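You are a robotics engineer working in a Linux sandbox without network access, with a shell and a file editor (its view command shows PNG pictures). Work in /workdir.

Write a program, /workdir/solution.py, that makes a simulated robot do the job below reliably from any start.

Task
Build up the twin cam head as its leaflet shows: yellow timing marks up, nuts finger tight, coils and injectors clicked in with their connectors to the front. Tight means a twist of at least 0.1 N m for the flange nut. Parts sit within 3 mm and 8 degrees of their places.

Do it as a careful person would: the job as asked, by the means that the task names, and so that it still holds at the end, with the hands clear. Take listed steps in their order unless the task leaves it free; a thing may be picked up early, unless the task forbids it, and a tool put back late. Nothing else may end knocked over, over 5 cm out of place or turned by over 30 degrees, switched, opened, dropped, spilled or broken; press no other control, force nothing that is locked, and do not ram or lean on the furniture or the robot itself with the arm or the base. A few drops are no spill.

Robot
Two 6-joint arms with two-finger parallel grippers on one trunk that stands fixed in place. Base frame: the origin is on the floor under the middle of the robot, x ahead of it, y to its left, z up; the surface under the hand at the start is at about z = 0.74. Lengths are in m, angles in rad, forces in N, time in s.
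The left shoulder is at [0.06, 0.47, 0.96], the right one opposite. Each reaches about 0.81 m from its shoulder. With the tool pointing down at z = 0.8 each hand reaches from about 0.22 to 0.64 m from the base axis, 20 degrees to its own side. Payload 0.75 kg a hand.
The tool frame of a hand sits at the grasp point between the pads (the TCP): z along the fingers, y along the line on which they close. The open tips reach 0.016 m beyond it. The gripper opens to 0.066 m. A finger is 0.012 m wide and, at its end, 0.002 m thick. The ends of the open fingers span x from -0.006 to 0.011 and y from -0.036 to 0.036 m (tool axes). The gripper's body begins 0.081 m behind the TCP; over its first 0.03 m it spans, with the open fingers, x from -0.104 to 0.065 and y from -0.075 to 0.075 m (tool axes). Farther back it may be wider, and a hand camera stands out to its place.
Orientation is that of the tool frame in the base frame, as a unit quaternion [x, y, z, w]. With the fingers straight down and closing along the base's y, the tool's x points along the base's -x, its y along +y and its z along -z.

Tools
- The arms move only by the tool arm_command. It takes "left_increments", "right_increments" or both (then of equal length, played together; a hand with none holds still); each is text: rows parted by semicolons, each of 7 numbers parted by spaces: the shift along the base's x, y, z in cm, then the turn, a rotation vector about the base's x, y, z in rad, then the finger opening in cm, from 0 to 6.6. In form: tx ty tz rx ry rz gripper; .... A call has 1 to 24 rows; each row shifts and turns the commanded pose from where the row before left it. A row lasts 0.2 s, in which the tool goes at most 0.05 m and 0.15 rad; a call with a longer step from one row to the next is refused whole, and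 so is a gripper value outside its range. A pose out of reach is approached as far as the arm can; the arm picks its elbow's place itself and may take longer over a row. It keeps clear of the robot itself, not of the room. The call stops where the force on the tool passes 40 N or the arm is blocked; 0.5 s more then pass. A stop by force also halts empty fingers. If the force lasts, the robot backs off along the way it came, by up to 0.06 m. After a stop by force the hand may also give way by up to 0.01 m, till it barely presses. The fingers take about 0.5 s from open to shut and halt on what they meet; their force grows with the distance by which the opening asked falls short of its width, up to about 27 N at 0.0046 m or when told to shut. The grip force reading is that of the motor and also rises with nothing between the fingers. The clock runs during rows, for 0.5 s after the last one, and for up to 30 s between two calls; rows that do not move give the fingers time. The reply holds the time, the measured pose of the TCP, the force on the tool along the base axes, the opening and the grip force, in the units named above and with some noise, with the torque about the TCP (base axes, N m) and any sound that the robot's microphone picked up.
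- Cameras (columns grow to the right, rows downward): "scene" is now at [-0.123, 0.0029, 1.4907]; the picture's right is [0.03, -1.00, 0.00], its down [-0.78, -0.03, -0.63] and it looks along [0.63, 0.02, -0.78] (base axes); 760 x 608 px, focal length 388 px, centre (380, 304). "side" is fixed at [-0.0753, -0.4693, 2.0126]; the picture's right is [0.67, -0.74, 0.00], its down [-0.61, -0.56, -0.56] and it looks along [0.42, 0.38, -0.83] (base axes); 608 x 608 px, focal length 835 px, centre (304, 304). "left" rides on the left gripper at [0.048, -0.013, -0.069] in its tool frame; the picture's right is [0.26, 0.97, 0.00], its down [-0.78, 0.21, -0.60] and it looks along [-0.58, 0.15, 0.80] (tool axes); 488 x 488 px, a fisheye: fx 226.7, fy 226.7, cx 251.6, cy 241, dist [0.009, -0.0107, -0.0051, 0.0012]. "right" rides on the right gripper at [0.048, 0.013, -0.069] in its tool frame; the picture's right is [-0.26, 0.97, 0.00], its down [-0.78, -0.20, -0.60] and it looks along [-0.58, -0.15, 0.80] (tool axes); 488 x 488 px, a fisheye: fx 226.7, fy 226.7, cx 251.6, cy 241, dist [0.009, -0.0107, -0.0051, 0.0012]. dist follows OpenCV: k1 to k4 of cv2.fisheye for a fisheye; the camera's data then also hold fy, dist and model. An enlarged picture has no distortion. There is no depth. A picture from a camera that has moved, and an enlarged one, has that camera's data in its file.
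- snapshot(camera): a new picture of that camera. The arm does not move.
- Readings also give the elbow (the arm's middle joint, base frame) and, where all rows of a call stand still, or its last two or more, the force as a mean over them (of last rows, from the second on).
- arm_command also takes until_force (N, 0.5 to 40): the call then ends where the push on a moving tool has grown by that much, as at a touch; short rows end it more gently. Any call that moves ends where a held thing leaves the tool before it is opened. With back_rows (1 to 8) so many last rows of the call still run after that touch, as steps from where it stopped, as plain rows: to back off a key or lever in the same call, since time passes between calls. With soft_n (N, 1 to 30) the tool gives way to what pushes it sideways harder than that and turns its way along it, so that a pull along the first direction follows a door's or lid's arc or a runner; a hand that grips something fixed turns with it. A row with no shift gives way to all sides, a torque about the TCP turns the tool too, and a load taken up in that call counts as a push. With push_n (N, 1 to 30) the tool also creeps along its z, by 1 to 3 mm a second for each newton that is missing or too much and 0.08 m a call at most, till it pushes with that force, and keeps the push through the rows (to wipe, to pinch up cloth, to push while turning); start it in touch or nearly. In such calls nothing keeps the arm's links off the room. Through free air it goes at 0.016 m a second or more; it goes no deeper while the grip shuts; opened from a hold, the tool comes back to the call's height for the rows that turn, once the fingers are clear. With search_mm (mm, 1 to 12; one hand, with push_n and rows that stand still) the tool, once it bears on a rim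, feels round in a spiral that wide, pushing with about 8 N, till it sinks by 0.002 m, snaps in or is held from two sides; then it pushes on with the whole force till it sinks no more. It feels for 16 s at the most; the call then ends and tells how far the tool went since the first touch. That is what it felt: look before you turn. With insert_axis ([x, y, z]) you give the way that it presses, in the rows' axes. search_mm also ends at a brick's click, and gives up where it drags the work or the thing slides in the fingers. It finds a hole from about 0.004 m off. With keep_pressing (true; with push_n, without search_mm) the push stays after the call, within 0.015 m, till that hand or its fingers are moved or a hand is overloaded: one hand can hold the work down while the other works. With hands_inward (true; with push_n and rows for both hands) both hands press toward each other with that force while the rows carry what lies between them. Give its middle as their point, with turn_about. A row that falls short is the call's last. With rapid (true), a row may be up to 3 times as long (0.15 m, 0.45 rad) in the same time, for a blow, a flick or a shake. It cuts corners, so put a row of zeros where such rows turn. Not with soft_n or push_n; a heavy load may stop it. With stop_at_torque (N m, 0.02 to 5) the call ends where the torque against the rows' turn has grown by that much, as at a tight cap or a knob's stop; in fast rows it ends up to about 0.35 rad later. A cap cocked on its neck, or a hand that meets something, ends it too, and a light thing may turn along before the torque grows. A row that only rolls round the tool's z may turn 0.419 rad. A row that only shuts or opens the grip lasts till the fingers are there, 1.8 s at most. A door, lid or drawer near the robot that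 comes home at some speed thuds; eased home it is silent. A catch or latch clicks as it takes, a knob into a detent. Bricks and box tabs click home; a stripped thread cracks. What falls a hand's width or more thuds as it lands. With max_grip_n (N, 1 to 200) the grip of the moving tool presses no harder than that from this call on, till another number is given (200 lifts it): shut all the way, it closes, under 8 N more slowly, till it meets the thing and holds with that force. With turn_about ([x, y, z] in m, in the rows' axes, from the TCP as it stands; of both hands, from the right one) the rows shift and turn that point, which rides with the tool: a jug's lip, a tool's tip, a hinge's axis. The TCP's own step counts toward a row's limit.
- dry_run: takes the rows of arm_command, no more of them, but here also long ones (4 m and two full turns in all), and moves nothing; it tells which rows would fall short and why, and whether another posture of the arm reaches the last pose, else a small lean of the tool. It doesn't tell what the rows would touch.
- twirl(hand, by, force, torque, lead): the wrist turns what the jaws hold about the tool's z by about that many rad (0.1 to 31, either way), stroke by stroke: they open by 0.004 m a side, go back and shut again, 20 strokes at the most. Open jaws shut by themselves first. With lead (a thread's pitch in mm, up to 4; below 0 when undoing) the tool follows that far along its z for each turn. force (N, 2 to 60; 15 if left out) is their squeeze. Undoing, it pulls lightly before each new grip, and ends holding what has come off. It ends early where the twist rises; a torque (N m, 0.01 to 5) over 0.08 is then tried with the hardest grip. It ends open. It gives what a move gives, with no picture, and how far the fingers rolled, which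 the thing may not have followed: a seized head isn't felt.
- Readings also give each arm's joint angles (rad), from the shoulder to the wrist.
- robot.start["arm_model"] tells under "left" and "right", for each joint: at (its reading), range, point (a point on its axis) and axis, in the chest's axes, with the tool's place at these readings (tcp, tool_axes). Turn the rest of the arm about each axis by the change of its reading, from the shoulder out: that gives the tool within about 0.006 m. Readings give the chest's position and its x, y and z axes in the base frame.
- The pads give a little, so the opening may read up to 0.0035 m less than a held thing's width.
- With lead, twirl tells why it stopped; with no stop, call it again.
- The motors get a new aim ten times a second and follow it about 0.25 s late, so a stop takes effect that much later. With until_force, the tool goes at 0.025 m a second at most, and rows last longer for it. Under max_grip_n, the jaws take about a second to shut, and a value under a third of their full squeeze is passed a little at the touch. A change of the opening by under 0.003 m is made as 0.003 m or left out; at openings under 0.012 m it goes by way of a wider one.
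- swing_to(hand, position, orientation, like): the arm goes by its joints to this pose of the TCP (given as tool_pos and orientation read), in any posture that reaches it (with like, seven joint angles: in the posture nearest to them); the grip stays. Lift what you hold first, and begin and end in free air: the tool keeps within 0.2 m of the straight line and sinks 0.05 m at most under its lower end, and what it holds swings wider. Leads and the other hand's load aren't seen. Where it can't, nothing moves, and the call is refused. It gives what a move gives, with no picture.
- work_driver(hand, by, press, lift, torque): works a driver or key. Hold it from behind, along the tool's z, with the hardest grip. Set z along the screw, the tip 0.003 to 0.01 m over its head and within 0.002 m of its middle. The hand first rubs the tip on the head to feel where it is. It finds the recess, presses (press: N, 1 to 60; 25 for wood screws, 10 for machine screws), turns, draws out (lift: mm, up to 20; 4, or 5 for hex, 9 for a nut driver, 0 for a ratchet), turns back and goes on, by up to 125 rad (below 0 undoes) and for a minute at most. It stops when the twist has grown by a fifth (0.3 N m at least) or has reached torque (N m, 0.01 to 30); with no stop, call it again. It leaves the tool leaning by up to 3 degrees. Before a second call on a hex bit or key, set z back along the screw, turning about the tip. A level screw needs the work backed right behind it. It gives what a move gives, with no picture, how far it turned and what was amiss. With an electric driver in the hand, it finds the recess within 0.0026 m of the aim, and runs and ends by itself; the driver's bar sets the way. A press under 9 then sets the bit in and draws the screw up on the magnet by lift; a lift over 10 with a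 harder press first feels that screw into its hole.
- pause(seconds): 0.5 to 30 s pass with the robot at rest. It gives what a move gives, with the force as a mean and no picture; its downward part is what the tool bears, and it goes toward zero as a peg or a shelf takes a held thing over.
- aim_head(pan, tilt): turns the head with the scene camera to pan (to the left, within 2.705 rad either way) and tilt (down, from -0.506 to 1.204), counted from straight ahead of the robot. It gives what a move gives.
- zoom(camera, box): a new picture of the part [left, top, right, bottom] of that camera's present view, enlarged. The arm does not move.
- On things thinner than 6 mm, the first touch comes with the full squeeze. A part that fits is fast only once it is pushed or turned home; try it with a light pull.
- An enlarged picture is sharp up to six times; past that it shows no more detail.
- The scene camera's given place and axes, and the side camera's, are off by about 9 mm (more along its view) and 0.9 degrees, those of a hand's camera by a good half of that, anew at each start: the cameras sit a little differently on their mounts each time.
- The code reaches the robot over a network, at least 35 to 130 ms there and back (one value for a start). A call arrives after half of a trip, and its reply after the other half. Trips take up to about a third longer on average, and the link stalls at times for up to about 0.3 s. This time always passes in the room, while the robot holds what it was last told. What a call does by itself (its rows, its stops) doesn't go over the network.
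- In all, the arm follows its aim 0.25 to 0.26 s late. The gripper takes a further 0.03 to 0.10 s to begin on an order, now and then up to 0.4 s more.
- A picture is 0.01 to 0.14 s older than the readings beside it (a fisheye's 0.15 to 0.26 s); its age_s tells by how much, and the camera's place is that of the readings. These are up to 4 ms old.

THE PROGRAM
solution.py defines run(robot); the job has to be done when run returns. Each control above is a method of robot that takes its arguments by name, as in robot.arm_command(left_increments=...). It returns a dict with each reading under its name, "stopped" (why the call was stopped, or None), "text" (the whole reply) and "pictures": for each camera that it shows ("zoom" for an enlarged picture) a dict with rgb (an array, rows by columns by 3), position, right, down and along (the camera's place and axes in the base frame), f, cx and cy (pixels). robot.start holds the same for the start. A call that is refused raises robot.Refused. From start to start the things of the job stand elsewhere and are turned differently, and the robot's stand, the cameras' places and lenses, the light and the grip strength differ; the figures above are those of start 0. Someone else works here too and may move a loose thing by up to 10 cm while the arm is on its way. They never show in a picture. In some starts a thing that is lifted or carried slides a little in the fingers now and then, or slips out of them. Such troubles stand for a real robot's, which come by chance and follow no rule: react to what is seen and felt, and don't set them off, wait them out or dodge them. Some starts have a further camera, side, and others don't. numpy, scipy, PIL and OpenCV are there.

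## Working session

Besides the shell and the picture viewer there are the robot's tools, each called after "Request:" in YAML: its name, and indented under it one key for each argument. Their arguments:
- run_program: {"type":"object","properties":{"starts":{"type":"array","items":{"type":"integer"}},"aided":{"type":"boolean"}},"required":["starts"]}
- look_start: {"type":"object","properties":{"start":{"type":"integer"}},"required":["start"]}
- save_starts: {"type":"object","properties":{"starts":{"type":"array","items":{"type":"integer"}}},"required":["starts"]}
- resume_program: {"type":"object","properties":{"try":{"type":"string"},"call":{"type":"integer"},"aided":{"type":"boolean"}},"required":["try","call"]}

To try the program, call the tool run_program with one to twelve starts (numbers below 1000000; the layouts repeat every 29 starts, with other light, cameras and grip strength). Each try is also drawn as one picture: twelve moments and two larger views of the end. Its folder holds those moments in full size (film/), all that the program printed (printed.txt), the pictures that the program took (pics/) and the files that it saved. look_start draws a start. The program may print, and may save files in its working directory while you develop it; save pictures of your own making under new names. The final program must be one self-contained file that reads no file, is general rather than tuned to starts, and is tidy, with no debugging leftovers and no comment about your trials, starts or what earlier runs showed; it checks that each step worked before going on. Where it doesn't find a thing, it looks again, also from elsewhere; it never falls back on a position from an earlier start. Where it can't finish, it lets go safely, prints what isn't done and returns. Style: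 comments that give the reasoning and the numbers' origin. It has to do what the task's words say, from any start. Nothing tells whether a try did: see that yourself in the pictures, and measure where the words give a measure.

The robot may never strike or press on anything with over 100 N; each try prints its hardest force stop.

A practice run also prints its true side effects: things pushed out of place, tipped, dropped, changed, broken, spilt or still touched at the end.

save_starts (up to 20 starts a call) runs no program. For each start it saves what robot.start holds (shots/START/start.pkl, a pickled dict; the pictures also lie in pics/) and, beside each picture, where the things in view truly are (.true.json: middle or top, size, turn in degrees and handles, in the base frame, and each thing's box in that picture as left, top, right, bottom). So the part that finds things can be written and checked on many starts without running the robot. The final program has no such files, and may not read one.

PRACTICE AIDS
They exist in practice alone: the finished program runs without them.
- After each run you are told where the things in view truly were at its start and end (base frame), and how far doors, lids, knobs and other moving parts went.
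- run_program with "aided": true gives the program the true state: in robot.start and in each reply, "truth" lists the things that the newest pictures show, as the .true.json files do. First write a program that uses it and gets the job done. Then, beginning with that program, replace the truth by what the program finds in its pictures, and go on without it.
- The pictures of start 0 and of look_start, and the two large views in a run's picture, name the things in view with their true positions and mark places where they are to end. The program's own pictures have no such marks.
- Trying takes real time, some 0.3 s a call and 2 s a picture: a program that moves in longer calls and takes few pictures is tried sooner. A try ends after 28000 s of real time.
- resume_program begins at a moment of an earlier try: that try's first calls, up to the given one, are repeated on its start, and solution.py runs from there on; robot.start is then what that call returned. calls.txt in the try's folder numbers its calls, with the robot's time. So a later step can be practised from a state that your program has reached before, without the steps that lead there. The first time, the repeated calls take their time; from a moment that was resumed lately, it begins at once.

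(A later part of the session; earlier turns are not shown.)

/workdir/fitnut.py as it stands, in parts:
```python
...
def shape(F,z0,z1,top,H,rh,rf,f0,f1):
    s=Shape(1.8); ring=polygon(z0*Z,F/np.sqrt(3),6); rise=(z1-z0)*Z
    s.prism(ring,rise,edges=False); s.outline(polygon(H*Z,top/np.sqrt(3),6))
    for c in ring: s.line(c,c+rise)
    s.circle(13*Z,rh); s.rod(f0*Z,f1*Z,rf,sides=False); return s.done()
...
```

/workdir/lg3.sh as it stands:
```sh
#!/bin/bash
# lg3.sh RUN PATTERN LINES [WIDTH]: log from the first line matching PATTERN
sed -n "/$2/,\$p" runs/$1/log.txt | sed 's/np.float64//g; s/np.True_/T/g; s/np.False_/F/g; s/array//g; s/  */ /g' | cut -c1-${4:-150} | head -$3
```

Request:
run_program:
  starts: [8,30,33,34,42,43,6,31,38,39,40,41]
  aided: true

```text
start 8: the program ran to its end; ended at 2524 s after 1396 calls; force stops 0; side effects: none; picture: runs/055_start8/film.png
truly, at the start (base frame, m): bucket tappet middle [0.525, 0.325, 0.755], turned -90.0 degrees; bucket tappet middle [0.525, 0.377, 0.755], turned -90.0 degrees; bucket tappet middle [0.525, 0.429, 0.755], turned -90.0 degrees; bucket tappet middle [0.525, 0.481, 0.755], turned -90.0 degrees; bucket tappet middle [0.581, 0.325, 0.755], turned -90.0 degrees; bucket tappet middle [0.581, 0.377, 0.755], turned -90.0 degrees; bucket tappet middle [0.581, 0.429, 0.755], turned -90.0 degrees; bucket tappet middle [0.581, 0.481, 0.755], turned -90.0 degrees; blue banded camshaft middle [0.619, -0.18, 0.773], turned -90.0 degrees; red banded camshaft middle [0.683, -0.18, 0.773], turned -90.0 degrees; bearing bridge middle [0.555, -0.102, 0.749], turned 5.0 degrees; bearing bridge middle [0.445, -0.106, 0.749], turned -34.0 degrees; flange nut middle [0.489, -0.212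, 0.746], turned -97.0 degrees; flange nut middle [0.561, -0.292, 0.746], turned -107.0 degrees; flange nut middle [0.408, -0.205, 0.746], turned -89.0 degrees; flange nut middle [0.494, -0.292, 0.746], turned -63.0 degrees
truly, at the end (base frame, m): bucket tappet middle [0.55, 0.063, 0.823], turned -166.0 degrees; bucket tappet middle [0.55, 0.099, 0.823], turned -91.0 degrees; bucket tappet middle [0.55, 0.151, 0.823], turned -121.0 degrees; bucket tappet middle [0.55, 0.187, 0.823], turned 179.0 degrees; bucket tappet middle [0.64, 0.063, 0.823], turned -73.0 degrees; bucket tappet middle [0.64, 0.099, 0.823], turned -106.0 degrees; bucket tappet middle [0.64, 0.151, 0.823], turned -151.0 degrees; bucket tappet middle [0.64, 0.187, 0.823], turned -105.0 degrees; blue banded camshaft middle [0.55, 0.13, 0.85], turned -90.0 degrees; red banded camshaft middle [0.64, 0.13, 0.85], turned -90.0 degrees; bearing bridge middle [0.595, 0.22, 0.859], turned -90.0 degrees; bearing bridge middle [0.596, 0.03, 0.859], turned -90.0 degrees; flange nut middle [0.525, 0.03, 0.875], turned -88.0 degrees; flange nut middle [0.525, 0.22, 0.875], turned -132.0 degrees; flange nut middle [0.665, 0.03, 0.875], turned -73.0 degrees; flange nut middle [0.665, 0.22, 0.875], turned 3.0 degrees
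Setback: the bridge slipped out of the fingers.
Setback: the bridge is not where it was.
ALL DONE []

start 30: the program ran to its end; ended at 1719 s after 742 calls; force stops 1, the hardest at 45 N; side effects: none; picture: runs/055_start30/film.png
truly, at the start (base frame, m): bucket tappet middle [0.525, 0.325, 0.755], turned -90.0 degrees; bucket tappet middle [0.525, 0.377, 0.755], turned -90.0 degrees; bucket tappet middle [0.525, 0.429, 0.755], turned -90.0 degrees; bucket tappet middle [0.525, 0.481, 0.755], turned -90.0 degrees; bucket tappet middle [0.581, 0.325, 0.755], turned -90.0 degrees; bucket tappet middle [0.581, 0.377, 0.755], turned -90.0 degrees; bucket tappet middle [0.581, 0.429, 0.755], turned -90.0 degrees; bucket tappet middle [0.581, 0.481, 0.755], turned -90.0 degrees; blue banded camshaft middle [0.619, -0.18, 0.773], turned -90.0 degrees; red banded camshaft middle [0.683, -0.18, 0.773], turned -90.0 degrees; bearing bridge middle [0.557, -0.137, 0.749], turned 0.0 degrees; bearing bridge middle [0.431, -0.155, 0.749], turned -35.0 degrees; flange nut middle [0.543, -0.244, 0.746], turned -82.0 degrees; flange nut middle [0.621, -0.342, 0.746], turned -93.0 degrees; flange nut middle [0.541, -0.296, 0.746], turned -99.0 degrees; flange nut middle [0.37, -0.285, 0.746], turned -67.0 degrees
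truly, at the end (base frame, m): bucket tappet middle [0.551, 0.065, 0.832], turned -56.0 degrees; bucket tappet middle [0.55, 0.099, 0.823], turned -162.0 degrees; bucket tappet middle [0.55, 0.151, 0.823], turned -120.0 degrees; bucket tappet middle [0.55, 0.187, 0.823], turned -166.0 degrees; bucket tappet middle [0.64, 0.063, 0.823], turned -69.0 degrees; bucket tappet middle [0.64, 0.099, 0.823], turned -180.0 degrees; bucket tappet middle [0.64, 0.151, 0.823], turned -150.0 degrees; bucket tappet middle [0.64, 0.187, 0.823], turned -122.0 degrees; blue banded camshaft middle [0.463, 0.153, 0.812], turned -142.0 degrees; red banded camshaft middle [0.683, -0.18, 0.773], turned -90.0 degrees; bearing bridge middle [0.557, -0.137, 0.749], turned 0.0 degrees; bearing bridge middle [0.431, -0.155, 0.749], turned -35.0 degrees; flange nut middle [0.543, -0.244, 0.746], turned -82.0 degrees; flange nut middle [0.621, -0.342, 0.746], turned -93.0 degrees; flange nut middle [0.541, -0.296, 0.746], turned -99.0 degrees; flange nut middle [0.37, -0.285, 0.746], turned -67.0 degrees
Setback: the tappet slipped out of the fingers.
Setback: the tappet is not in its seat.
Setback: the tappet is not where it was.
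Setback: the right arm does not reach [539. 120. 824.].
Setback: no hand can get at the tappet.
Setback: no hand can get at the tappet.
Setback: the tappet is not where it was.
Setback: the fingers do not get to the tappet.
Setback: the fingers do not get to the tappet.
Setback: no hand can get at the tappet.
FAILED 4 the tappet could not be fitted
Setback: the camshaft does not go in.
Setback: the left arm does not reach [539. 145. 877.].
Setback: the camshaft slipped out of the fingers.
Setback: the camshaft is nowhere to be seen.
Setback: the camshaft is nowhere to be seen.
Setback: the camshaft is nowhere to be seen.
Setback: the camshaft is nowhere to be seen.
Setback: the camshaft is nowhere to be seen.
Setback: the camshaft is nowhere to be seen.
Setback: the camshaft is nowhere to be seen.
FAILED 8 the camshaft could not be fitted
NOT DONE [4, 8]

start 33: the program ran to its end; ended at 2490 s after 1394 calls; force stops 0; side effects: none; picture: runs/055_start33/film.png
truly, at the start (base frame, m): bucket tappet middle [0.525, 0.325, 0.755], turned -90.0 degrees; bucket tappet middle [0.525, 0.377, 0.755], turned -90.0 degrees; bucket tappet middle [0.525, 0.429, 0.755], turned -90.0 degrees; bucket tappet middle [0.525, 0.481, 0.755], turned -90.0 degrees; bucket tappet middle [0.581, 0.325, 0.755], turned -90.0 degrees; bucket tappet middle [0.581, 0.377, 0.755], turned -90.0 degrees; bucket tappet middle [0.581, 0.429, 0.755], turned -90.0 degrees; bucket tappet middle [0.581, 0.481, 0.755], turned -90.0 degrees; blue banded camshaft middle [0.619, -0.18, 0.773], turned -90.0 degrees; red banded camshaft middle [0.683, -0.18, 0.773], turned -90.0 degrees; bearing bridge middle [0.447, -0.023, 0.749], turned -8.0 degrees; bearing bridge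 middle [0.55, -0.105, 0.749], turned 0.0 degrees; flange nut middle [0.454, -0.212, 0.746], turned -63.0 degrees; flange nut middle [0.563, -0.345, 0.746], turned -70.0 degrees; flange nut middle [0.47, -0.273, 0.746], turned -112.0 degrees; flange nut middle [0.561, -0.29, 0.746], turned -56.0 degrees
truly, at the end (base frame, m): bucket tappet middle [0.55, 0.063, 0.823], turned -90.0 degrees; bucket tappet middle [0.55, 0.099, 0.823], turned -165.0 degrees; bucket tappet middle [0.55, 0.151, 0.823], turned -119.0 degrees; bucket tappet middle [0.55, 0.187, 0.823], turned -165.0 degrees; bucket tappet middle [0.64, 0.063, 0.823], turned -75.0 degrees; bucket tappet middle [0.64, 0.099, 0.823], turned 180.0 degrees; bucket tappet middle [0.64, 0.151, 0.823], turned -74.0 degrees; bucket tappet middle [0.64, 0.187, 0.823], turned -120.0 degrees; blue banded camshaft middle [0.55, 0.13, 0.85], turned -90.0 degrees; red banded camshaft middle [0.64, 0.13, 0.85], turned -90.0 degrees; bearing bridge middle [0.595, 0.03, 0.859], turned -90.0 degrees; bearing bridge middle [0.595, 0.22, 0.859], turned -90.0 degrees; flange nut middle [0.665, 0.03, 0.875], turned -8.0 degrees; flange nut middle [0.525, 0.22, 0.875], turned -68.0 degrees; flange nut middle [0.525, 0.03, 0.875], turned 155.0 degrees; flange nut middle [0.665, 0.22, 0.875], turned 3.0 degrees
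ALL DONE []

start 34: the program ran to its end; ended at 1922 s after 1002 calls; force stops 0; side effects: none; picture: runs/055_start34/film.png
truly, at the start (base frame, m): bucket tappet middle [0.525, 0.325, 0.755], turned -90.0 degrees; bucket tappet middle [0.525, 0.377, 0.755], turned -90.0 degrees; bucket tappet middle [0.525, 0.429, 0.755], turned -90.0 degrees; bucket tappet middle [0.525, 0.481, 0.755], turned -90.0 degrees; bucket tappet middle [0.581, 0.325, 0.755], turned -90.0 degrees; bucket tappet middle [0.581, 0.377, 0.755], turned -90.0 degrees; bucket tappet middle [0.581, 0.429, 0.755], turned -90.0 degrees; bucket tappet middle [0.581, 0.481, 0.755], turned -90.0 degrees; blue banded camshaft middle [0.619, -0.18, 0.773], turned -90.0 degrees; red banded camshaft middle [0.683, -0.18, 0.773], turned -90.0 degrees; bearing bridge middle [0.45, -0.068, 0.749], turned 0.0 degrees; bearing bridge middle [0.516, -0.11, 0.749], turned -16.0 degrees; flange nut middle [0.553, -0.219, 0.746], turned -112.0 degrees; flange nut middle [0.507, -0.339, 0.746], turned -104.0 degrees; flange nut middle [0.41, -0.129, 0.746], turned -71.0 degrees; flange nut middle [0.501, -0.219, 0.746], turned -52.0 degrees
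truly, at the end (base frame, m): bucket tappet middle [0.55, 0.063, 0.823], turned -90.0 degrees; bucket tappet middle [0.55, 0.099, 0.823], turned -165.0 degrees; bucket tappet middle [0.55, 0.151, 0.823], turned -120.0 degrees; bucket tappet middle [0.55, 0.187, 0.823], turned -179.0 degrees; bucket tappet middle [0.64, 0.063, 0.823], turned -75.0 degrees; bucket tappet middle [0.64, 0.099, 0.823], turned -180.0 degrees; bucket tappet middle [0.64, 0.151, 0.823], turned -75.0 degrees; bucket tappet middle [0.64, 0.187, 0.823], turned -135.0 degrees; blue banded camshaft middle [0.55, 0.131, 0.85], turned -90.0 degrees; red banded camshaft middle [0.64, 0.131, 0.85], turned -90.0 degrees; bearing bridge middle [0.595, 0.03, 0.859], turned 90.0 degrees; bearing bridge middle [0.595, 0.22, 0.859], turned -90.0 degrees; flange nut middle [0.553, -0.219, 0.746], turned -112.0 degrees; flange nut middle [0.507, -0.339, 0.746], turned -104.0 degrees; flange nut middle [0.38, -0.121, 0.746], turned -146.0 degrees; flange nut middle [0.501, -0.219, 0.746], turned -52.0 degrees
Setback: the camshaft slipped out of the fingers.
Setback: the left arm does not reach [595.  28. 898.].
Setback: the left arm does not reach [595.  28. 902.].
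Setback: the nut is not where it was.
Setback: the nut is not where it was.
Setback: no hand can get at the nut.
Setback: no hand can get at the nut.
Setback: the nut is not where it was.
Setback: the nut is not where it was.
Setback: the nut is not where it was.
Setback: the nut is not where it was.
Setback: the nut is not where it was.
Setback: the fingers missed the nut.
FAILED 12 the nut could not be fitted
Setback: the nut is nowhere to be seen.
Setback: no hand can get at the nut.
Setback: the nut is not where it was.
Setback: the nut is not where it was.
Setback: no hand can get at the nut.
Setback: the nut is not where it was.
Setback: the nut is nowhere to be seen.
Setback: the nut is not where it was.
Setback: the nut is nowhere to be seen.
Setback: no hand can get at the nut.
FAILED 13 the nut could not be fitted
NOT DONE [12, 13]

start 42: the program ran to its end; ended at 2955 s after 1557 calls; force stops 1, the hardest at 40 N; side effects: none; picture: runs/055_start42/film.png
truly, at the start (base frame, m): bucket tappet middle [0.525, 0.325, 0.755], turned -90.0 degrees; bucket tappet middle [0.525, 0.377, 0.755], turned -90.0 degrees; bucket tappet middle [0.525, 0.429, 0.755], turned -90.0 degrees; bucket tappet middle [0.525, 0.481, 0.755], turned -90.0 degrees; bucket tappet middle [0.581, 0.325, 0.755], turned -90.0 degrees; bucket tappet middle [0.581, 0.377, 0.755], turned -90.0 degrees; bucket tappet middle [0.581, 0.429, 0.755], turned -90.0 degrees; bucket tappet middle [0.581, 0.481, 0.755], turned -90.0 degrees; blue banded camshaft middle [0.619, -0.18, 0.773], turned -90.0 degrees; red banded camshaft middle [0.683, -0.18, 0.773], turned -90.0 degrees; bearing bridge middle [0.552, -0.147, 0.749], turned -6.0 degrees; bearing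 bridge middle [0.457, -0.151, 0.749], turned -27.0 degrees; flange nut middle [0.544, -0.257, 0.746], turned -103.0 degrees; flange nut middle [0.557, -0.294, 0.746], turned -97.0 degrees; flange nut middle [0.47, -0.274, 0.746], turned -99.0 degrees; flange nut middle [0.509, -0.294, 0.746], turned -98.0 degrees
truly, at the end (base frame, m): bucket tappet middle [0.55, 0.063, 0.823], turned -89.0 degrees; bucket tappet middle [0.55, 0.099, 0.823], turned -166.0 degrees; bucket tappet middle [0.55, 0.151, 0.823], turned -119.0 degrees; bucket tappet middle [0.55, 0.187, 0.823], turned 179.0 degrees; bucket tappet middle [0.64, 0.063, 0.823], turned -75.0 degrees; bucket tappet middle [0.64, 0.099, 0.823], turned -180.0 degrees; bucket tappet middle [0.64, 0.151, 0.823], turned -74.0 degrees; bucket tappet middle [0.64, 0.187, 0.823], turned -118.0 degrees; blue banded camshaft middle [0.55, 0.131, 0.85], turned -90.0 degrees; red banded camshaft middle [0.64, 0.13, 0.85], turned -90.0 degrees; bearing bridge middle [0.595, 0.22, 0.859], turned -90.0 degrees; bearing bridge middle [0.596, 0.03, 0.859], turned -90.0 degrees; flange nut middle [0.665, 0.22, 0.875], turned -55.0 degrees; flange nut middle [0.525, 0.22, 0.875], turned -67.0 degrees; flange nut middle [0.665, 0.03, 0.875], turned -59.0 degrees; flange nut middle [0.525, 0.03, 0.875], turned -145.0 degrees
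Setback: the bridge is not in its seat.
Setback: no hand can get at the bridge.
Setback: no hand can get at the bridge.
Setback: no hand can get at the bridge.
Setback: no hand can get at the bridge.
Setback: no hand can get at the bridge.
Setback: no hand can get at the bridge.
Setback: the bridge slipped out of the fingers.
Setback: the bridge is not in its seat.
Setback: the nut is not on its stud.
ALL DONE []

start 43: the program ran to its end; ended at 2361 s after 1350 calls; force stops 1, the hardest at 40 N; side effects: none; picture: runs/055_start43/film.png
truly, at the start (base frame, m): bucket tappet middle [0.525, 0.325, 0.755], turned -90.0 degrees; bucket tappet middle [0.525, 0.377, 0.755], turned -90.0 degrees; bucket tappet middle [0.525, 0.429, 0.755], turned -90.0 degrees; bucket tappet middle [0.525, 0.481, 0.755], turned -90.0 degrees; bucket tappet middle [0.581, 0.325, 0.755], turned -90.0 degrees; bucket tappet middle [0.581, 0.377, 0.755], turned -90.0 degrees; bucket tappet middle [0.581, 0.429, 0.755], turned -90.0 degrees; bucket tappet middle [0.581, 0.481, 0.755], turned -90.0 degrees; blue banded camshaft middle [0.619, -0.18, 0.773], turned -90.0 degrees; red banded camshaft middle [0.683, -0.18, 0.773], turned -90.0 degrees; bearing bridge middle [0.559, -0.142, 0.749], turned 0.0 degrees; bearing bridge middle [0.457, -0.108, 0.749], turned 17.0 degrees; flange nut middle [0.435, -0.214, 0.746], turned -124.0 degrees; flange nut middle [0.543, -0.339, 0.746], turned -113.0 degrees; flange nut middle [0.521, -0.195, 0.746], turned -88.0 degrees; flange nut middle [0.442, -0.267, 0.746], turned -94.0 degrees
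truly, at the end (base frame, m): bucket tappet middle [0.55, 0.063, 0.823], turned -90.0 degrees; bucket tappet middle [0.55, 0.099, 0.823], turned -164.0 degrees; bucket tappet middle [0.55, 0.151, 0.823], turned -121.0 degrees; bucket tappet middle [0.55, 0.187, 0.823], turned -165.0 degrees; bucket tappet middle [0.64, 0.063, 0.823], turned -72.0 degrees; bucket tappet middle [0.64, 0.099, 0.823], turned -135.0 degrees; bucket tappet middle [0.64, 0.151, 0.823], turned -75.0 degrees; bucket tappet middle [0.64, 0.187, 0.823], turned -130.0 degrees; blue banded camshaft middle [0.55, 0.131, 0.85], turned -90.0 degrees; red banded camshaft middle [0.64, 0.131, 0.85], turned -90.0 degrees; bearing bridge middle [0.596, 0.22, 0.859], turned -90.0 degrees; bearing bridge middle [0.596, 0.03, 0.859], turned 90.0 degrees; flange nut middle [0.665, 0.03, 0.875], turned -60.0 degrees; flange nut middle [0.525, 0.22, 0.875], turned -133.0 degrees; flange nut middle [0.665, 0.22, 0.875], turned -126.0 degrees; flange nut middle [0.525, 0.03, 0.875], turned 152.0 degrees
Setback: the bridge is not where it was.
Setback: the nut does not go in.
Setback: the nut slipped out of the fingers.
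ALL DONE []

start 6: the program ran to its end; ended at 2842 s after 1561 calls; force stops 0; side effects: none; picture: runs/055_start6/film.png
truly, at the start (base frame, m): bucket tappet middle [0.525, 0.325, 0.755], turned -90.0 degrees; bucket tappet middle [0.525, 0.377, 0.755], turned -90.0 degrees; bucket tappet middle [0.525, 0.429, 0.755], turned -90.0 degrees; bucket tappet middle [0.525, 0.481, 0.755], turned -90.0 degrees; bucket tappet middle [0.581, 0.325, 0.755], turned -90.0 degrees; bucket tappet middle [0.581, 0.377, 0.755], turned -90.0 degrees; bucket tappet middle [0.581, 0.429, 0.755], turned -90.0 degrees; bucket tappet middle [0.581, 0.481, 0.755], turned -90.0 degrees; blue banded camshaft middle [0.619, -0.18, 0.773], turned -90.0 degrees; red banded camshaft middle [0.683, -0.18, 0.773], turned -90.0 degrees; bearing bridge middle [0.452, -0.143, 0.749], turned -11.0 degrees; bearing bridge middle [0.552, -0.128, 0.749], turned -3.0 degrees; flange nut middle [0.552, -0.242, 0.746], turned -109.0 degrees; flange nut middle [0.508, -0.203, 0.746], turned -100.0 degrees; flange nut middle [0.41, -0.251, 0.746], turned -121.0 degrees; flange nut middle [0.559, -0.325, 0.746], turned -81.0 degrees
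truly, at the end (base frame, m): bucket tappet middle [0.55, 0.063, 0.823], turned -90.0 degrees; bucket tappet middle [0.55, 0.099, 0.823], turned -159.0 degrees; bucket tappet middle [0.55, 0.151, 0.823], turned -119.0 degrees; bucket tappet middle [0.55, 0.187, 0.823], turned -180.0 degrees; bucket tappet middle [0.64, 0.063, 0.823], turned 86.0 degrees; bucket tappet middle [0.64, 0.099, 0.823], turned 178.0 degrees; bucket tappet middle [0.64, 0.151, 0.823], turned -152.0 degrees; bucket tappet middle [0.64, 0.188, 0.823], turned -89.0 degrees; blue banded camshaft middle [0.55, 0.131, 0.85], turned -90.0 degrees; red banded camshaft middle [0.64, 0.13, 0.85], turned -90.0 degrees; bearing bridge middle [0.596, 0.03, 0.859], turned -90.0 degrees; bearing bridge middle [0.595, 0.22, 0.859], turned -90.0 degrees; flange nut middle [0.665, 0.22, 0.875], turned -177.0 degrees; flange nut middle [0.525, 0.03, 0.875], turned 152.0 degrees; flange nut middle [0.665, 0.03, 0.875], turned -71.0 degrees; flange nut middle [0.525, 0.22, 0.875], turned -73.0 degrees
Setback: the tappet slipped out of the fingers.
Setback: the tappet is not where it was.
Setback: the left arm does not reach [603. 349. 865.].
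Setback: the tappet slipped out of the fingers.
Setback: the tappet is not where it was.
Setback: the nut is not where it was.
Setback: the left arm does not reach [521.  18. 887.].
ALL DONE []

start 31: the program ran to its end; ended at 2444 s after 1334 calls; force stops 0; side effects: none; picture: runs/055_start31/film.png
truly, at the start (base frame, m): bucket tappet middle [0.525, 0.325, 0.755], turned -90.0 degrees; bucket tappet middle [0.525, 0.377, 0.755], turned -90.0 degrees; bucket tappet middle [0.525, 0.429, 0.755], turned -90.0 degrees; bucket tappet middle [0.525, 0.481, 0.755], turned -90.0 degrees; bucket tappet middle [0.581, 0.325, 0.755], turned -90.0 degrees; bucket tappet middle [0.581, 0.377, 0.755], turned -90.0 degrees; bucket tappet middle [0.581, 0.429, 0.755], turned -90.0 degrees; bucket tappet middle [0.581, 0.481, 0.755], turned -90.0 degrees; blue banded camshaft middle [0.619, -0.18, 0.773], turned -90.0 degrees; red banded camshaft middle [0.683, -0.18, 0.773], turned -90.0 degrees; bearing bridge middle [0.434, -0.126, 0.749], turned 26.0 degrees; bearing bridge middle [0.553, -0.13, 0.749], turned 7.0 degrees; flange nut middle [0.509, -0.202, 0.746], turned -104.0 degrees; flange nut middle [0.456, -0.238, 0.746], turned -116.0 degrees; flange nut middle [0.411, -0.247, 0.746], turned -116.0 degrees; flange nut middle [0.391, -0.3, 0.746], turned -60.0 degrees
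truly, at the end (base frame, m): bucket tappet middle [0.55, 0.063, 0.823], turned -90.0 degrees; bucket tappet middle [0.55, 0.099, 0.823], turned -165.0 degrees; bucket tappet middle [0.55, 0.151, 0.823], turned -122.0 degrees; bucket tappet middle [0.55, 0.187, 0.823], turned -167.0 degrees; bucket tappet middle [0.64, 0.063, 0.823], turned -73.0 degrees; bucket tappet middle [0.64, 0.099, 0.823], turned -106.0 degrees; bucket tappet middle [0.64, 0.151, 0.823], turned -149.0 degrees; bucket tappet middle [0.64, 0.187, 0.823], turned -106.0 degrees; blue banded camshaft middle [0.55, 0.13, 0.85], turned -90.0 degrees; red banded camshaft middle [0.64, 0.131, 0.85], turned -90.0 degrees; bearing bridge middle [0.596, 0.03, 0.859], turned 90.0 degrees; bearing bridge middle [0.595, 0.22, 0.859], turned -90.0 degrees; flange nut middle [0.525, 0.22, 0.875], turned -131.0 degrees; flange nut middle [0.665, 0.22, 0.875], turned 180.0 degrees; flange nut middle [0.525, 0.03, 0.875], turned 153.0 degrees; flange nut middle [0.665, 0.03, 0.875], turned 32.0 degrees
Setback: the fingers do not get to the camshaft.
ALL DONE []

start 38: the program ran to its end; ended at 2458 s after 1343 calls; force stops 0; side effects: none; picture: runs/055_start38/film.png
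truly, at the start (base frame, m): bucket tappet middle [0.525, 0.325, 0.755], turned -90.0 degrees; bucket tappet middle [0.525, 0.377, 0.755], turned -90.0 degrees; bucket tappet middle [0.525, 0.429, 0.755], turned -90.0 degrees; bucket tappet middle [0.525, 0.481, 0.755], turned -90.0 degrees; bucket tappet middle [0.581, 0.325, 0.755], turned -90.0 degrees; bucket tappet middle [0.581, 0.377, 0.755], turned -90.0 degrees; bucket tappet middle [0.581, 0.429, 0.755], turned -90.0 degrees; bucket tappet middle [0.581, 0.481, 0.755], turned -90.0 degrees; blue banded camshaft middle [0.619, -0.18, 0.773], turned -90.0 degrees; red banded camshaft middle [0.683, -0.18, 0.773], turned -90.0 degrees; bearing bridge middle [0.431, -0.139, 0.749], turned 8.0 degrees; bearing bridge middle [0.549, -0.11, 0.749], turned -4.0 degrees; flange nut middle [0.444, -0.255, 0.746], turned -87.0 degrees; flange nut middle [0.492, -0.218, 0.746], turned -100.0 degrees; flange nut middle [0.545, -0.266, 0.746], turned -78.0 degrees; flange nut middle [0.538, -0.339, 0.746], turned -63.0 degrees
truly, at the end (base frame, m): bucket tappet middle [0.55, 0.063, 0.823], turned -90.0 degrees; bucket tappet middle [0.55, 0.099, 0.823], turned -164.0 degrees; bucket tappet middle [0.55, 0.151, 0.823], turned -120.0 degrees; bucket tappet middle [0.55, 0.187, 0.823], turned -180.0 degrees; bucket tappet middle [0.64, 0.063, 0.823], turned -74.0 degrees; bucket tappet middle [0.64, 0.099, 0.823], turned -105.0 degrees; bucket tappet middle [0.64, 0.151, 0.823], turned -150.0 degrees; bucket tappet middle [0.64, 0.187, 0.823], turned -105.0 degrees; blue banded camshaft middle [0.55, 0.13, 0.85], turned -90.0 degrees; red banded camshaft middle [0.64, 0.131, 0.85], turned -90.0 degrees; bearing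 bridge middle [0.596, 0.03, 0.859], turned -90.0 degrees; bearing bridge middle [0.595, 0.22, 0.859], turned -90.0 degrees; flange nut middle [0.665, 0.03, 0.875], turned -12.0 degrees; flange nut middle [0.525, 0.03, 0.875], turned 152.0 degrees; flange nut middle [0.525, 0.22, 0.875], turned -72.0 degrees; flange nut middle [0.665, 0.22, 0.875], turned 1.0 degrees
Setback: the bridge is not where it was.
ALL DONE []

start 39: the program ran to its end; ended at 2482 s after 1370 calls; force stops 0; side effects: none; picture: runs/055_start39/film.png
truly, at the start (base frame, m): bucket tappet middle [0.525, 0.325, 0.755], turned -90.0 degrees; bucket tappet middle [0.525, 0.377, 0.755], turned -90.0 degrees; bucket tappet middle [0.525, 0.429, 0.755], turned -90.0 degrees; bucket tappet middle [0.525, 0.481, 0.755], turned -90.0 degrees; bucket tappet middle [0.581, 0.325, 0.755], turned -90.0 degrees; bucket tappet middle [0.581, 0.377, 0.755], turned -90.0 degrees; bucket tappet middle [0.581, 0.429, 0.755], turned -90.0 degrees; bucket tappet middle [0.581, 0.481, 0.755], turned -90.0 degrees; blue banded camshaft middle [0.619, -0.18, 0.773], turned -90.0 degrees; red banded camshaft middle [0.683, -0.18, 0.773], turned -90.0 degrees; bearing bridge middle [0.473, -0.125, 0.749], turned -1.0 degrees; bearing bridge middle [0.531, -0.121, 0.749], turned -3.0 degrees; flange nut middle [0.546, -0.26, 0.746], turned -106.0 degrees; flange nut middle [0.614, -0.337, 0.746], turned -107.0 degrees; flange nut middle [0.4, -0.182, 0.746], turned -73.0 degrees; flange nut middle [0.429, -0.264, 0.746], turned -59.0 degrees
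truly, at the end (base frame, m): bucket tappet middle [0.55, 0.063, 0.823], turned -89.0 degrees; bucket tappet middle [0.55, 0.099, 0.823], turned -164.0 degrees; bucket tappet middle [0.55, 0.151, 0.823], turned -121.0 degrees; bucket tappet middle [0.55, 0.187, 0.823], turned -165.0 degrees; bucket tappet middle [0.64, 0.063, 0.823], turned -75.0 degrees; bucket tappet middle [0.64, 0.099, 0.823], turned -105.0 degrees; bucket tappet middle [0.64, 0.151, 0.823], turned -150.0 degrees; bucket tappet middle [0.64, 0.187, 0.823], turned -104.0 degrees; blue banded camshaft middle [0.55, 0.131, 0.85], turned -90.0 degrees; red banded camshaft middle [0.64, 0.131, 0.85], turned -90.0 degrees; bearing bridge middle [0.595, 0.03, 0.859], turned -90.0 degrees; bearing bridge middle [0.595, 0.22, 0.859], turned -90.0 degrees; flange nut middle [0.665, 0.22, 0.875], turned -58.0 degrees; flange nut middle [0.525, 0.22, 0.875], turned -131.0 degrees; flange nut middle [0.665, 0.03, 0.875], turned -11.0 degrees; flange nut middle [0.525, 0.03, 0.875], turned -27.0 degrees
ALL DONE []

start 40: the program ran to its end; ended at 2514 s after 1380 calls; force stops 0; side effects: none; picture: runs/055_start40/film.png
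truly, at the start (base frame, m): bucket tappet middle [0.525, 0.325, 0.755], turned -90.0 degrees; bucket tappet middle [0.525, 0.377, 0.755], turned -90.0 degrees; bucket tappet middle [0.525, 0.429, 0.755], turned -90.0 degrees; bucket tappet middle [0.525, 0.481, 0.755], turned -90.0 degrees; bucket tappet middle [0.58, 0.325, 0.755], turned -83.0 degrees; bucket tappet middle [0.581, 0.377, 0.755], turned -90.0 degrees; bucket tappet middle [0.581, 0.429, 0.755], turned -90.0 degrees; bucket tappet middle [0.581, 0.481, 0.755], turned -90.0 degrees; blue banded camshaft middle [0.619, -0.18, 0.773], turned -90.0 degrees; red banded camshaft middle [0.683, -0.18, 0.773], turned -90.0 degrees; bearing bridge middle [0.557, -0.113, 0.749], turned 3.0 degrees; bearing bridge middle [0.414, -0.005, 0.749], turned 3.0 degrees; flange nut middle [0.451, -0.16, 0.746], turned -102.0 degrees; flange nut middle [0.471, -0.309, 0.746], turned -67.0 degrees; flange nut middle [0.509, -0.228, 0.746], turned -66.0 degrees; flange nut middle [0.525, -0.309, 0.746], turned -121.0 degrees
truly, at the end (base frame, m): bucket tappet middle [0.55, 0.063, 0.823], turned -90.0 degrees; bucket tappet middle [0.55, 0.099, 0.823], turned -178.0 degrees; bucket tappet middle [0.55, 0.151, 0.823], turned -121.0 degrees; bucket tappet middle [0.55, 0.187, 0.823], turned -176.0 degrees; bucket tappet middle [0.64, 0.063, 0.823], turned -70.0 degrees; bucket tappet middle [0.64, 0.099, 0.823], turned -178.0 degrees; bucket tappet middle [0.64, 0.151, 0.823], turned -75.0 degrees; bucket tappet middle [0.64, 0.187, 0.823], turned -136.0 degrees; blue banded camshaft middle [0.55, 0.13, 0.85], turned -90.0 degrees; red banded camshaft middle [0.64, 0.131, 0.85], turned -90.0 degrees; bearing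 bridge middle [0.595, 0.22, 0.859], turned -90.0 degrees; bearing bridge middle [0.596, 0.03, 0.859], turned 90.0 degrees; flange nut middle [0.665, 0.03, 0.875], turned -130.0 degrees; flange nut middle [0.525, 0.03, 0.875], turned -143.0 degrees; flange nut middle [0.665, 0.22, 0.875], turned -124.0 degrees; flange nut middle [0.525, 0.22, 0.875], turned -130.0 degrees
Setback: the coil slipped out of the fingers.
Setback: the left arm does not reach [557. 299. 892.].
ALL DONE []

start 41: the program ran to its end; ended at 2562 s after 1410 calls; force stops 0; side effects: none; picture: runs/055_start41/film.png
truly, at the start (base frame, m): bucket tappet middle [0.525, 0.325, 0.755], turned -90.0 degrees; bucket tappet middle [0.525, 0.377, 0.755], turned -90.0 degrees; bucket tappet middle [0.525, 0.429, 0.755], turned -90.0 degrees; bucket tappet middle [0.525, 0.481, 0.755], turned -90.0 degrees; bucket tappet middle [0.581, 0.325, 0.755], turned -90.0 degrees; bucket tappet middle [0.581, 0.377, 0.755], turned -90.0 degrees; bucket tappet middle [0.581, 0.429, 0.755], turned -90.0 degrees; bucket tappet middle [0.581, 0.481, 0.755], turned -90.0 degrees; blue banded camshaft middle [0.619, -0.18, 0.773], turned -90.0 degrees; red banded camshaft middle [0.683, -0.18, 0.773], turned -90.0 degrees; bearing bridge middle [0.425, -0.091, 0.749], turned -20.0 degrees; bearing bridge middle [0.503, -0.091, 0.749], turned 12.0 degrees; flange nut middle [0.446, -0.215, 0.746], turned -101.0 degrees; flange nut middle [0.509, -0.339, 0.746], turned -91.0 degrees; flange nut middle [0.546, -0.233, 0.746], turned -93.0 degrees; flange nut middle [0.472, -0.282, 0.746], turned -96.0 degrees
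truly, at the end (base frame, m): bucket tappet middle [0.55, 0.063, 0.823], turned -90.0 degrees; bucket tappet middle [0.55, 0.099, 0.823], turned -165.0 degrees; bucket tappet middle [0.55, 0.151, 0.823], turned -120.0 degrees; bucket tappet middle [0.55, 0.187, 0.823], turned -165.0 degrees; bucket tappet middle [0.64, 0.063, 0.823], turned -72.0 degrees; bucket tappet middle [0.64, 0.099, 0.823], turned -106.0 degrees; bucket tappet middle [0.64, 0.151, 0.823], turned -75.0 degrees; bucket tappet middle [0.64, 0.187, 0.823], turned -121.0 degrees; blue banded camshaft middle [0.55, 0.131, 0.85], turned -90.0 degrees; red banded camshaft middle [0.64, 0.13, 0.85], turned -90.0 degrees; bearing bridge middle [0.595, 0.03, 0.859], turned -90.0 degrees; bearing bridge middle [0.596, 0.22, 0.859], turned -90.0 degrees; flange nut middle [0.665, 0.03, 0.875], turned -71.0 degrees; flange nut middle [0.665, 0.22, 0.875], turned -3.0 degrees; flange nut middle [0.525, 0.22, 0.875], turned -73.0 degrees; flange nut middle [0.525, 0.03, 0.875], turned -144.0 degrees
ALL DONE []
```

```bash
cd /workdir; ./lg3.sh 055_start30 "checkpoint s03" 150 170 | grep -v "guess [0-9]"
```

```text
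== checkpoint s03 call 182
===== fit_tappet [-45. -62. 71.] attempt 0 t 280.3 call 182
 [v018] change p50 1.2 p99 4.0 p99.9 51.8 share 0.0038
 grasp tappet left merit 1.00 tool [ 0.17 0. -0.98] [ 1.58 0. 15.28]
 grasp tappet left merit 0.86 tool [ 0.42 0. -0.91] [ 3.63 0. 16.69]
 [v019] look tappet marks 0.73 part 0.86 0.91 [-0.08 0.02 0.11 0.03 -0.03 -0. ] hand [ 0.1 0.06 -0.06 -0.05 -0.03 -0.03]
 at [-0.99 0.32 0.47 0.15 0.95 -0.54]
 grip 26.7 [-0.76 -0.52 0.9 -0.06 0.8 -0.77] 28.1
 lifted [ 0.83 0.56 26.97 0.12 0.29 -0.99] [ 2.8 -0.5 -4.8] t 302.6 call 193
 LOST tappet [536.6 81.78 836.59 0.36 0.13 -59.13] stopped in row 23 (left hand): the held thing left the tool; the commanded pose is now the measured one None t 308.4
TROUBLE the tappet slipped out of the fingers ('v020', ([548., 64., 752.]), [(([551., 65., 832.]), 53, -60.0), (([640., 63., 823.]), 0, -69.0)])
===== fit_tappet [-45. -62. 71.] attempt 1 t 308.4 call 195
 [v021] look tappet marks 0.67 part 0.16 0.18 [ 0.85 2.07 7.97 -7.85 1.12 -0. ] hand [ 0.03 -0.02 -0.02 0.1 0.13 -0. ]
 [v022] look tappet marks 0.71 part 0.15 0.19 [-0.31 -0.32 0.9 0.7 -1.54 -0. ] hand [-0. 0.08 -0.12 0.02 -0.06 -0.03]
 [v023] look tappet marks 0.72 part 0.20 0.29 [ 0.05 0.07 -10.55 1.02 -0.9 -0. ] hand [-0.19 0.03 -0.02 0.03 -0.07 0.03]
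 [v024] look tappet marks 0.65 part 0.11 0.12 [ 0.27 0.03 9.28 -0.01 0.99 -0. ] hand [ 0.08 -0.04 -0.13 0.03 -0.05 0.01]
TROUBLE the tappet is not in its seat ('v025', ([550., 63., 823.]), [(([551., 65., 832.]), 53, -60.0), (([640., 63., 823.]), 0, -69.0)])
===== fit_tappet [-45. -62. 71.] attempt 2 t 326.7 call 211
 [v026] change p50 1.2 p99 7.4 p99.9 90.2 share 0.0068
 guess tappet 0.35 0.35 1 False [527.99 84.6 822.65] lean 180
 patch [609.27 92.91 750. ] 49
 guess tappet 0.39 0.39 0 False [519.68 82.07 832.95] lean 180
 guess tappet 0.70 0.62 0 False [516.7 112.36 832.95] lean 180
 [v027] guess tappet 0.37 0.37 0 False [522.33 84.95 835.27] lean 90
 guess tappet 0.39 0.39 1 False [537.18 81.57 835.27] lean 90
 guess tappet 0.29 0.29 0 True [519.3 82.09 836.72] lean 36
 guess tappet 0.26 0.26 0 True [517.32 82.87 839.55] lean 48
 guess tappet 0.27 0.27 0 True [521.46 84.81 837.75] lean 107
 patch [495.67 342.72 750. ] 49
 guess tappet 0.34 0.34 0 False [495.77 335.09 751.65] lean 0
 guess tappet 0.62 0.31 0 False [490.3 382.69 775.65] lean 0
 guess tappet 0.32 0.32 0 False [493.38 327.05 759.27] lean 90
 guess tappet 0.40 0.40 0 False [506.55 340.04 759.27] lean 90
 guess tappet 0.27 0.27 0 True [491.06 325.72 762.15] lean 142
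 guess tappet 0.36 0.36 0 True [489.79 332.8 763.61] lean 136
 guess tappet 0.48 0.30 0 True [504.01 297.22 756.94] lean 67
 patch [495.15 584.44 750. ] 107
 guess tappet 0.11 0.10 0 False [410.78 601.58 751.65] lean 0
 guess tappet 0.16 0.16 0 False [439.57 661.65 750.95] lean 180
 guess tappet 0.54 0.54 0 True [445.33 663.68 753. ] lean 93
 guess tappet 0.56 0.46 0 False [539.51 574.62 753.27] lean 90
 guess tappet 0.17 0.17 0 True [437.65 659.04 755.62] lean 20
 guess tappet 0.59 0.59 0 True [508.87 583.2 757.46] lean 46
 guess tappet 0.57 0.57 0 True [561.28 643.46 758.12] lean 61
 patch [730.24 689.21 750. ] 64
 guess tappet 0.33 0.33 0 False [720.23 696.52 750.95] lean 180
 guess tappet 0.19 0.19 0 False [707.59 729.29 750.95] lean 180
 guess tappet 0.45 0.45 0 True [711.78 685.56 754.81] lean 105
 guess tappet 0.18 0.14 0 False [739.95 673. 753.27] lean 90
 guess tappet 0.37 0.37 0 True [713.52 696.8 756.22] lean 9
 guess tappet 0.55 0.55 0 True [712.64 751.44 757.12] lean 46
 guess tappet 0.48 0.38 0 True [725.72 662.2 755.71] lean 74
 guess tappet 0.24 0.12 0 False [494.78 174.4 833.65] lean 0
 guess tappet 0.25 0.12 0 False [472.02 117.58 813.65] lean 0
 guess tappet 0.66 0.41 0 False [577.5 102.12 837.65] lean 0
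 guess tappet 0.43 0.37 0 False [553.17 86.55 835.27] lean 90
 guess tappet 0.32 0.17 0 False [483.65 84.66 815.27] lean 90
 guess tappet 0.35 0.16 0 False [473.52 104.42 815.27] lean 90
 guess tappet 0.16 0.07 0 True [476.67 107.33 818.52] lean 21
 guess tappet 0.48 0.27 0 True [505.91 166.85 833.85] lean 132
 guess tappet 0.25 0.10 0 True [470.56 107.92 821.14] lean 66
 FOUND tappet 0.62 False [516.7 112.36 832.95] z [-0. -0. -1.] ('v028', ([528., 95., 833.]), [(([551., 65., 832.]), 53, -60.0), (([640., 99., 823.]), 0, -180.0)])
 grasp tappet left merit -1.00 tool [ 0.17 0. -0.98] [ 1.58 0. 15.28]
 grasp tappet right merit -1.00 tool [ 0. 0. -1.] [ 0. 0. 12.]
 righting tappet left 118 tool [ 0.76 0.32 -0.56] lean 180
 [v029] look tappet marks 0.71 part 0.50 0.54 [-18.9 -4.07 15.91 -0.18 -2.77 -0.1 ] hand [-0.11 0.08 0.09 -0.02 0.02 -0.03]
 grasp tappet left merit -1.00 tool [ 0.17 0. -0.98] [ 1.58 0. 15.28]
 grasp tappet right merit -1.00 tool [ 0. 0. -1.] [ 0. 0. 12.]
 righting tappet right 359 tool [ 0.46 0.59 -0.66] lean 177
 [v030] look tappet marks 0.6 part 0.02 0.08 [-0.92 -0.2 -1.26 0.04 0.13 -0.01] hand [-0.16 0.02 0.01 -0.03 -0.06 0.03]
TROUBLE the tappet is not where it was ('v031', ([548., 99., 817.]), [(([551., 65., 832.]), 53, -60.0), (([640., 99., 823.]), 0, -180.0)])
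===== fit_tappet [-45. -62. 71.] attempt 3 t 402.2 call 236
 [v032] change p50 1.2 p99 6.1 p99.9 65.4 share 0.0050
 guess tappet 0.86 0.86 1 False [532.91 115.4 817.06] lean 177
 [v033] FOUND tappet 0.73 False [532.91 115.4 817.06] z [ 0.04 0.02 -1. ] ('v034', ([545., 98., 817.]), [(([551., 65., 832.]), 53, -61.0), (([640., 99., 823.]), 0, -180.0
 grasp tappet left merit -1.00 tool [ 0.17 0. -0.98] [ 1.58 0. 15.28]
 grasp tappet right merit -1.00 tool [ 0. 0. -1.] [ 0. 0. 12.]
 righting tappet right 357 tool [ 0.49 0.57 -0.66] lean 177
 [v035] look tappet marks 0.66 part 0.54 0.46 [-5.02 0.53 4.78 1.9 0.78 0.53] hand [-0.2 -0.02 -0.01 -0.04 -0.07 -0.08]
TROUBLE the right arm does not reach [539. 120. 824.] ('v036', ([549., 100., 813.]), [(([551., 65., 832.]), 53, -61.0), (([640., 99., 823.]), 0, -180.0)])
===== fit_tappet [-45. -62. 71.] attempt 4 t 429.6 call 247
 [v037] change p50 1.2 p99 7.1 p99.9 65.1 share 0.0050
 [v038] change p50 1.2 p99 7.1 p99.9 65.3 share 0.0050
 guess tappet 0.62 0.58 2 False [537. 115.76 813.22] lean 3
 [v039] patch [609.26 92.11 750. ] 49
 guess tappet 0.32 0.32 0 False [518.86 85.42 833.65] lean 0
 guess tappet 0.70 0.62 0 False [516.72 112.35 832.95] lean 180
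 [v040] guess tappet 0.34 0.34 0 False [522.01 85.71 835.27] lean 90
 guess tappet 0.37 0.37 1 False [535.93 82.25 835.27] lean 90
 guess tappet 0.38 0.38 0 True [521.61 85.64 837.42] lean 21
 guess tappet 0.29 0.29 0 True [527.66 83. 839.39] lean 47
 guess tappet 0.44 0.44 0 True [518.46 84.52 839.53] lean 100
 patch [496.69 342.2 750. ] 50
 guess tappet 0.32 0.32 0 False [495.8 335.07 751.65] lean 0
 guess tappet 0.62 0.32 0 False [490.36 382.63 775.65] lean 0
 guess tappet 0.23 0.23 0 False [493.47 325.52 759.27] lean 90
 guess tappet 0.34 0.34 0 False [505.85 340.69 759.27] lean 90
 guess tappet 0.27 0.27 0 True [491.25 327.33 758.81] lean 160
 guess tappet 0.35 0.35 0 True [489.4 333.12 763.81] lean 44
 guess tappet 0.48 0.36 0 True [501.66 297.6 756.2 ] lean 68
 patch [496.81 585.09 750. ] 105
 guess tappet 0.21 0.18 0 True [420.63 565.41 753.63] lean 164
 guess tappet 0.15 0.11 0 False [477.05 592.23 751.65] lean 0
 guess tappet 0.60 0.52 0 False [529.7 594.25 753.27] lean 90
 guess tappet 0.56 0.45 0 False [545.73 577.82 753.27] lean 90
 guess tappet 0.16 0.13 0 True [425.95 578.19 754.82] lean 20
 guess tappet 0.62 0.62 0 True [548.01 644.32 756.81] lean 53
 guess tappet 0.59 0.59 0 True [568.99 648.27 756.79] lean 61
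 patch [459.04 592.15 750. ] 24
 guess tappet 0.16 0.12 0 False [477.05 592.29 751.65] lean 0
 guess tappet 0.21 0.16 0 False [450.53 572.91 750.95] lean 180
 guess tappet 0.22 0.19 0 False [476.98 589.86 753.27] lean 90
 guess tappet 0.51 0.39 0 True [430.14 588.12 753.51] lean 93
 guess tappet 0.19 0.15 0 True [428.1 622.41 755.6 ] lean 151
 guess tappet 0.27 0.18 0 True [455.07 546.74 761.22] lean 119
 guess tappet 0.50 0.48 0 True [453.99 575.41 755.75] lean 73
 patch [733.69 690.58 750. ] 58
 guess tappet 0.37 0.37 0 False [729.54 701.92 750.95] lean 180
 guess tappet 0.10 0.07 0 False [740.49 670.9 751.65] lean 0
 guess tappet 0.40 0.40 0 True [719.65 690.13 754.52] lean 103
 guess tappet 0.54 0.54 0 True [718.61 690.33 754.81] lean 107
 guess tappet 0.39 0.39 0 True [716.43 691.2 755.54] lean 19
 guess tappet 0.53 0.48 0 True [721.1 756.86 757.51] lean 46
 guess tappet 0.48 0.39 0 True [733.46 666.73 757.04] lean 75
 guess tappet 0.25 0.13 0 False [494.43 177.6 833.65] lean 0
 guess tappet 0.72 0.40 0 False [576.07 188.16 837.65] lean 0
 guess tappet 0.29 0.14 0 False [495.21 125.37 833.65] lean 0
 guess tappet 0.61 0.47 0 False [567.27 107.23 835.27] lean 90
 guess tappet 0.55 0.23 0 False [472.18 198.3 815.27] lean 90
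 guess tappet 0.31 0.13 0 False [477.63 108.52 815.27] lean 90
 guess tappet 0.22 0.11 0 True [478.51 108.01 815. ] lean 159
 guess tappet 0.44 0.20 0 True [492.59 231.61 849.31] lean 133
 guess tappet 0.21 0.10 0 True [538.81 182. 838.3 ] lean 110
 FOUND tappet 0.62 False [516.72 112.35 832.95] z [ 0. 0. -1.] ('v041', ([528., 95., 833.]), [(([551., 65., 832.]), 53, -61.0), (([640., 99., 823.]), 0, -180.0)])
 grasp tappet left merit -1.00 tool [ 0.17 0. -0.98] [ 1.58 0. 15.28]
```

```bash
cd /workdir/runs/055_start30 && python3 -c "
import cv2,numpy as np
a=cv2.imread('v026_change.jpg'); b=cv2.imread('v022_tappet.jpg'); c=cv2.imread('v027_find_tappet.jpg')
print(a.shape,b.shape,c.shape)
W=1500
r=lambda x,w:cv2.resize(x,(w,int(x.shape[0]*w/x.shape[1])))
b=cv2.resize(b,(960,480)); c=cv2.resize(c,(540,480))
cv2.imwrite('/workdir/tmp/a.jpg',np.vstack([r(a,W),np.hstack([b,c])]))"; cat /workdir/src/c_shapes.py | sed -n 1,110p
```

```text
(608, 1520, 3) (730, 1464, 3) (730, 915, 3)


# ---------------------------------------------------------------- the kit
# All sizes were measured in enlarged pictures from several sides.  The head's frame stands on
# the bench under its middle: x from inlet to exhaust, y towards the sprockets' end.

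DECK = 84.0         # the face with the tappet bores
SADDLE = 110.0      # the camshafts' axis, and the face that the bridges sit on
STUD_TIP = 137.5
WELL_TOP = 104.0    # the coils' tubes
BOSS_TOP = 63.0     # the injectors' bosses
TAPPET_HEIGHT, BRIDGE_HEIGHT, NUT_HEIGHT = 24.0, 18.0, 13.0
NUT_FLATS, PITCH = 13.0, 1.25
NUT_TRAVEL = 7.5    # from where its thread takes down to the bridge
INJECTOR_LENGTH, COIL_LENGTH = 63.5, 106.1
BORES = [(x, y) for x in (45, -45) for y in (-62, -26, 26, 62)]
STUDS = [(x, y) for y in (-95, 95) for x in (70, -70)]
WELLS = [(0, -44), (0, 44)]
PORTS = [(-100.5, -44), (-100.5, 44)]
LABEL_X = 73.0      # the INLET and EXHAUST labels lie this far either side of the middle


def head_shape():
    s = Shape(4)
    s.slab((-95, 95), (-144.6, 144.6), (0, 7), 9)
    s.slab((-84.8, 84.8), (-107.8, 107.8), (7, DECK), 9)
    for x, y in BORES:
        s.circle((x, y, DECK), 15)
    for x, y in STUDS:
        s.rod((x, y, SADDLE), (x, y, STUD_TIP - 1), 4, rims=(False, False))
        s.circle((x, y, STUD_TIP), 3.1)
        s.circle((np.sign(x) * 84, np.sign(y) * 134, 11.7), 4.9)        # the plate's bolts
    for x, y in WELLS:
        s.rod((x, y, DECK), (x, y, WELL_TOP), 13.9, rims=(False, True))
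        s.circle((x, y, WELL_TOP), 10.8)
    for x, y in PORTS:
        s.slab((-112.8, -80), (y - 21.9, y + 21.9), (24, BOSS_TOP), 7)
        s.circle((x, y, BOSS_TOP), 7.2)
        s.circle((-115.5, y, 35.2), 9, X)
    for side in (-1, 1):
        s.outline(rectangle((side * LABEL_X - 8, side * LABEL_X + 8), (-38, 38), DECK))
        ys = sorted((side * 86, side * 104))        # a bearing wall with its two saddles
        s.box((-80, 80), ys, (DECK, 98), edges=False)
        for xs in ((-80, -57.6), (-32.4, 32.4), (57.6, 80)):
            s.box(xs, ys, (98, SADDLE), edges=False)
            s.outline(rectangle(xs, ys, SADDLE))
        for y in ys:
            s.line((-80, y, DECK), (-80, y, SADDLE))
    ys = (-118, -111)                               # the red plate, slotted for the camshafts' tails
    s.box((-66, 66), ys, (60, 99), edges=False)
    for xs in ((-66, -51.3), (-38.6, 38.6), (51.3, 66)):
        s.box(xs, ys, (99, 114.2), edges=False)
        s.outline(rectangle(xs, ys, 114.2))
    s.outline([(-66, -118, 114), (-66, -118, 60), (66, -118, 60), (66, -118, 114)], closed=False)
    s.outline([(-66, -111, 114), (-66, -111, 60), (-66, -118, 60)], closed=False)
    return s.done()


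def tray_shape():
    s = Shape(5)
    s.slab((-52, 52), (-106, 106), (0, 6.4), 5)
    return s.done()


def stand_shape():
    """The stand of the coils and injectors."""
    s = Shape(5)
    s.slab((-22, 22), (-106, 106), (0, 19.2), 5)
    return s.done()


def cradle_shape():
    """The cradle of the camshafts."""
    s = Shape(5)
    s.box((-55.8, 55.8), (-100, 100), (0, 3), edges=False)
    s.outline(rectangle((-55.8, 55.8), (-100, 100), 3))
    for ys in ((-100, -90), (90, 100)):
        s.box((-56, 56), ys, (3, 21), edges=False)
        for xs in ((-56, -44.6), (-19.4, 19.4), (44.6, 56)):
            s.box(xs, ys, (21, 33.8), edges=False)
            s.outline(rectangle(xs, ys, 33.8))
        for y in ys:
            s.line((-56, y, 3), (-56, y, 33.8))
    return s.done()


def tappet_shape():
    """Origin in the middle of its foot."""
    s = Shape(2.5)
    s.rod(0.7 * Z, (TAPPET_HEIGHT - 0.3) * Z, 13.95)
    s.circle(TAPPET_HEIGHT * Z, 10)         # the shim
    return s.done()


def camshaft_shape():
    """Origin in the middle of the coloured band, y towards the sprocket, z to the timing mark."""
    s = Shape(3)
    s.rod(-11 * Y, 11 * Y, 10.5)
    for side in (-1, 1):
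        for a, b in ((11.5, 19.7), (32.3, 55.7), (68.3, 80)):
            s.rod(side * a * Y, side * b * Y, 10.4, rims=(False, False))
        s.rod(side * 80 * Y, side * 84 * Y, 14.5)                               # thrust collar
        s.rod(side * 85 * Y, side * 104.6 * Y, 11.3, rims=(False, True))        # journal
        heel = [(side * 15.2 * np.cos(a), 0, 15.2 * np.sin(a)) for a in np.linspace(-2.1, 2.1, 9)]
        nose = [(side * (6.7 * np.cos(a) - 16), 0, 6.7 * np.sin(a)) for a in np.linspace(2.1, 4.18, 4)]
        for middle in (side * 26, side * 62):
            ring = np.array(heel + nose) + (middle - 6.3) * Y
            s.prism(ring, 12.6 * Y, edges=False)
            s.outline(ring)
            s.outline(ring + 12.6 * Y)
```

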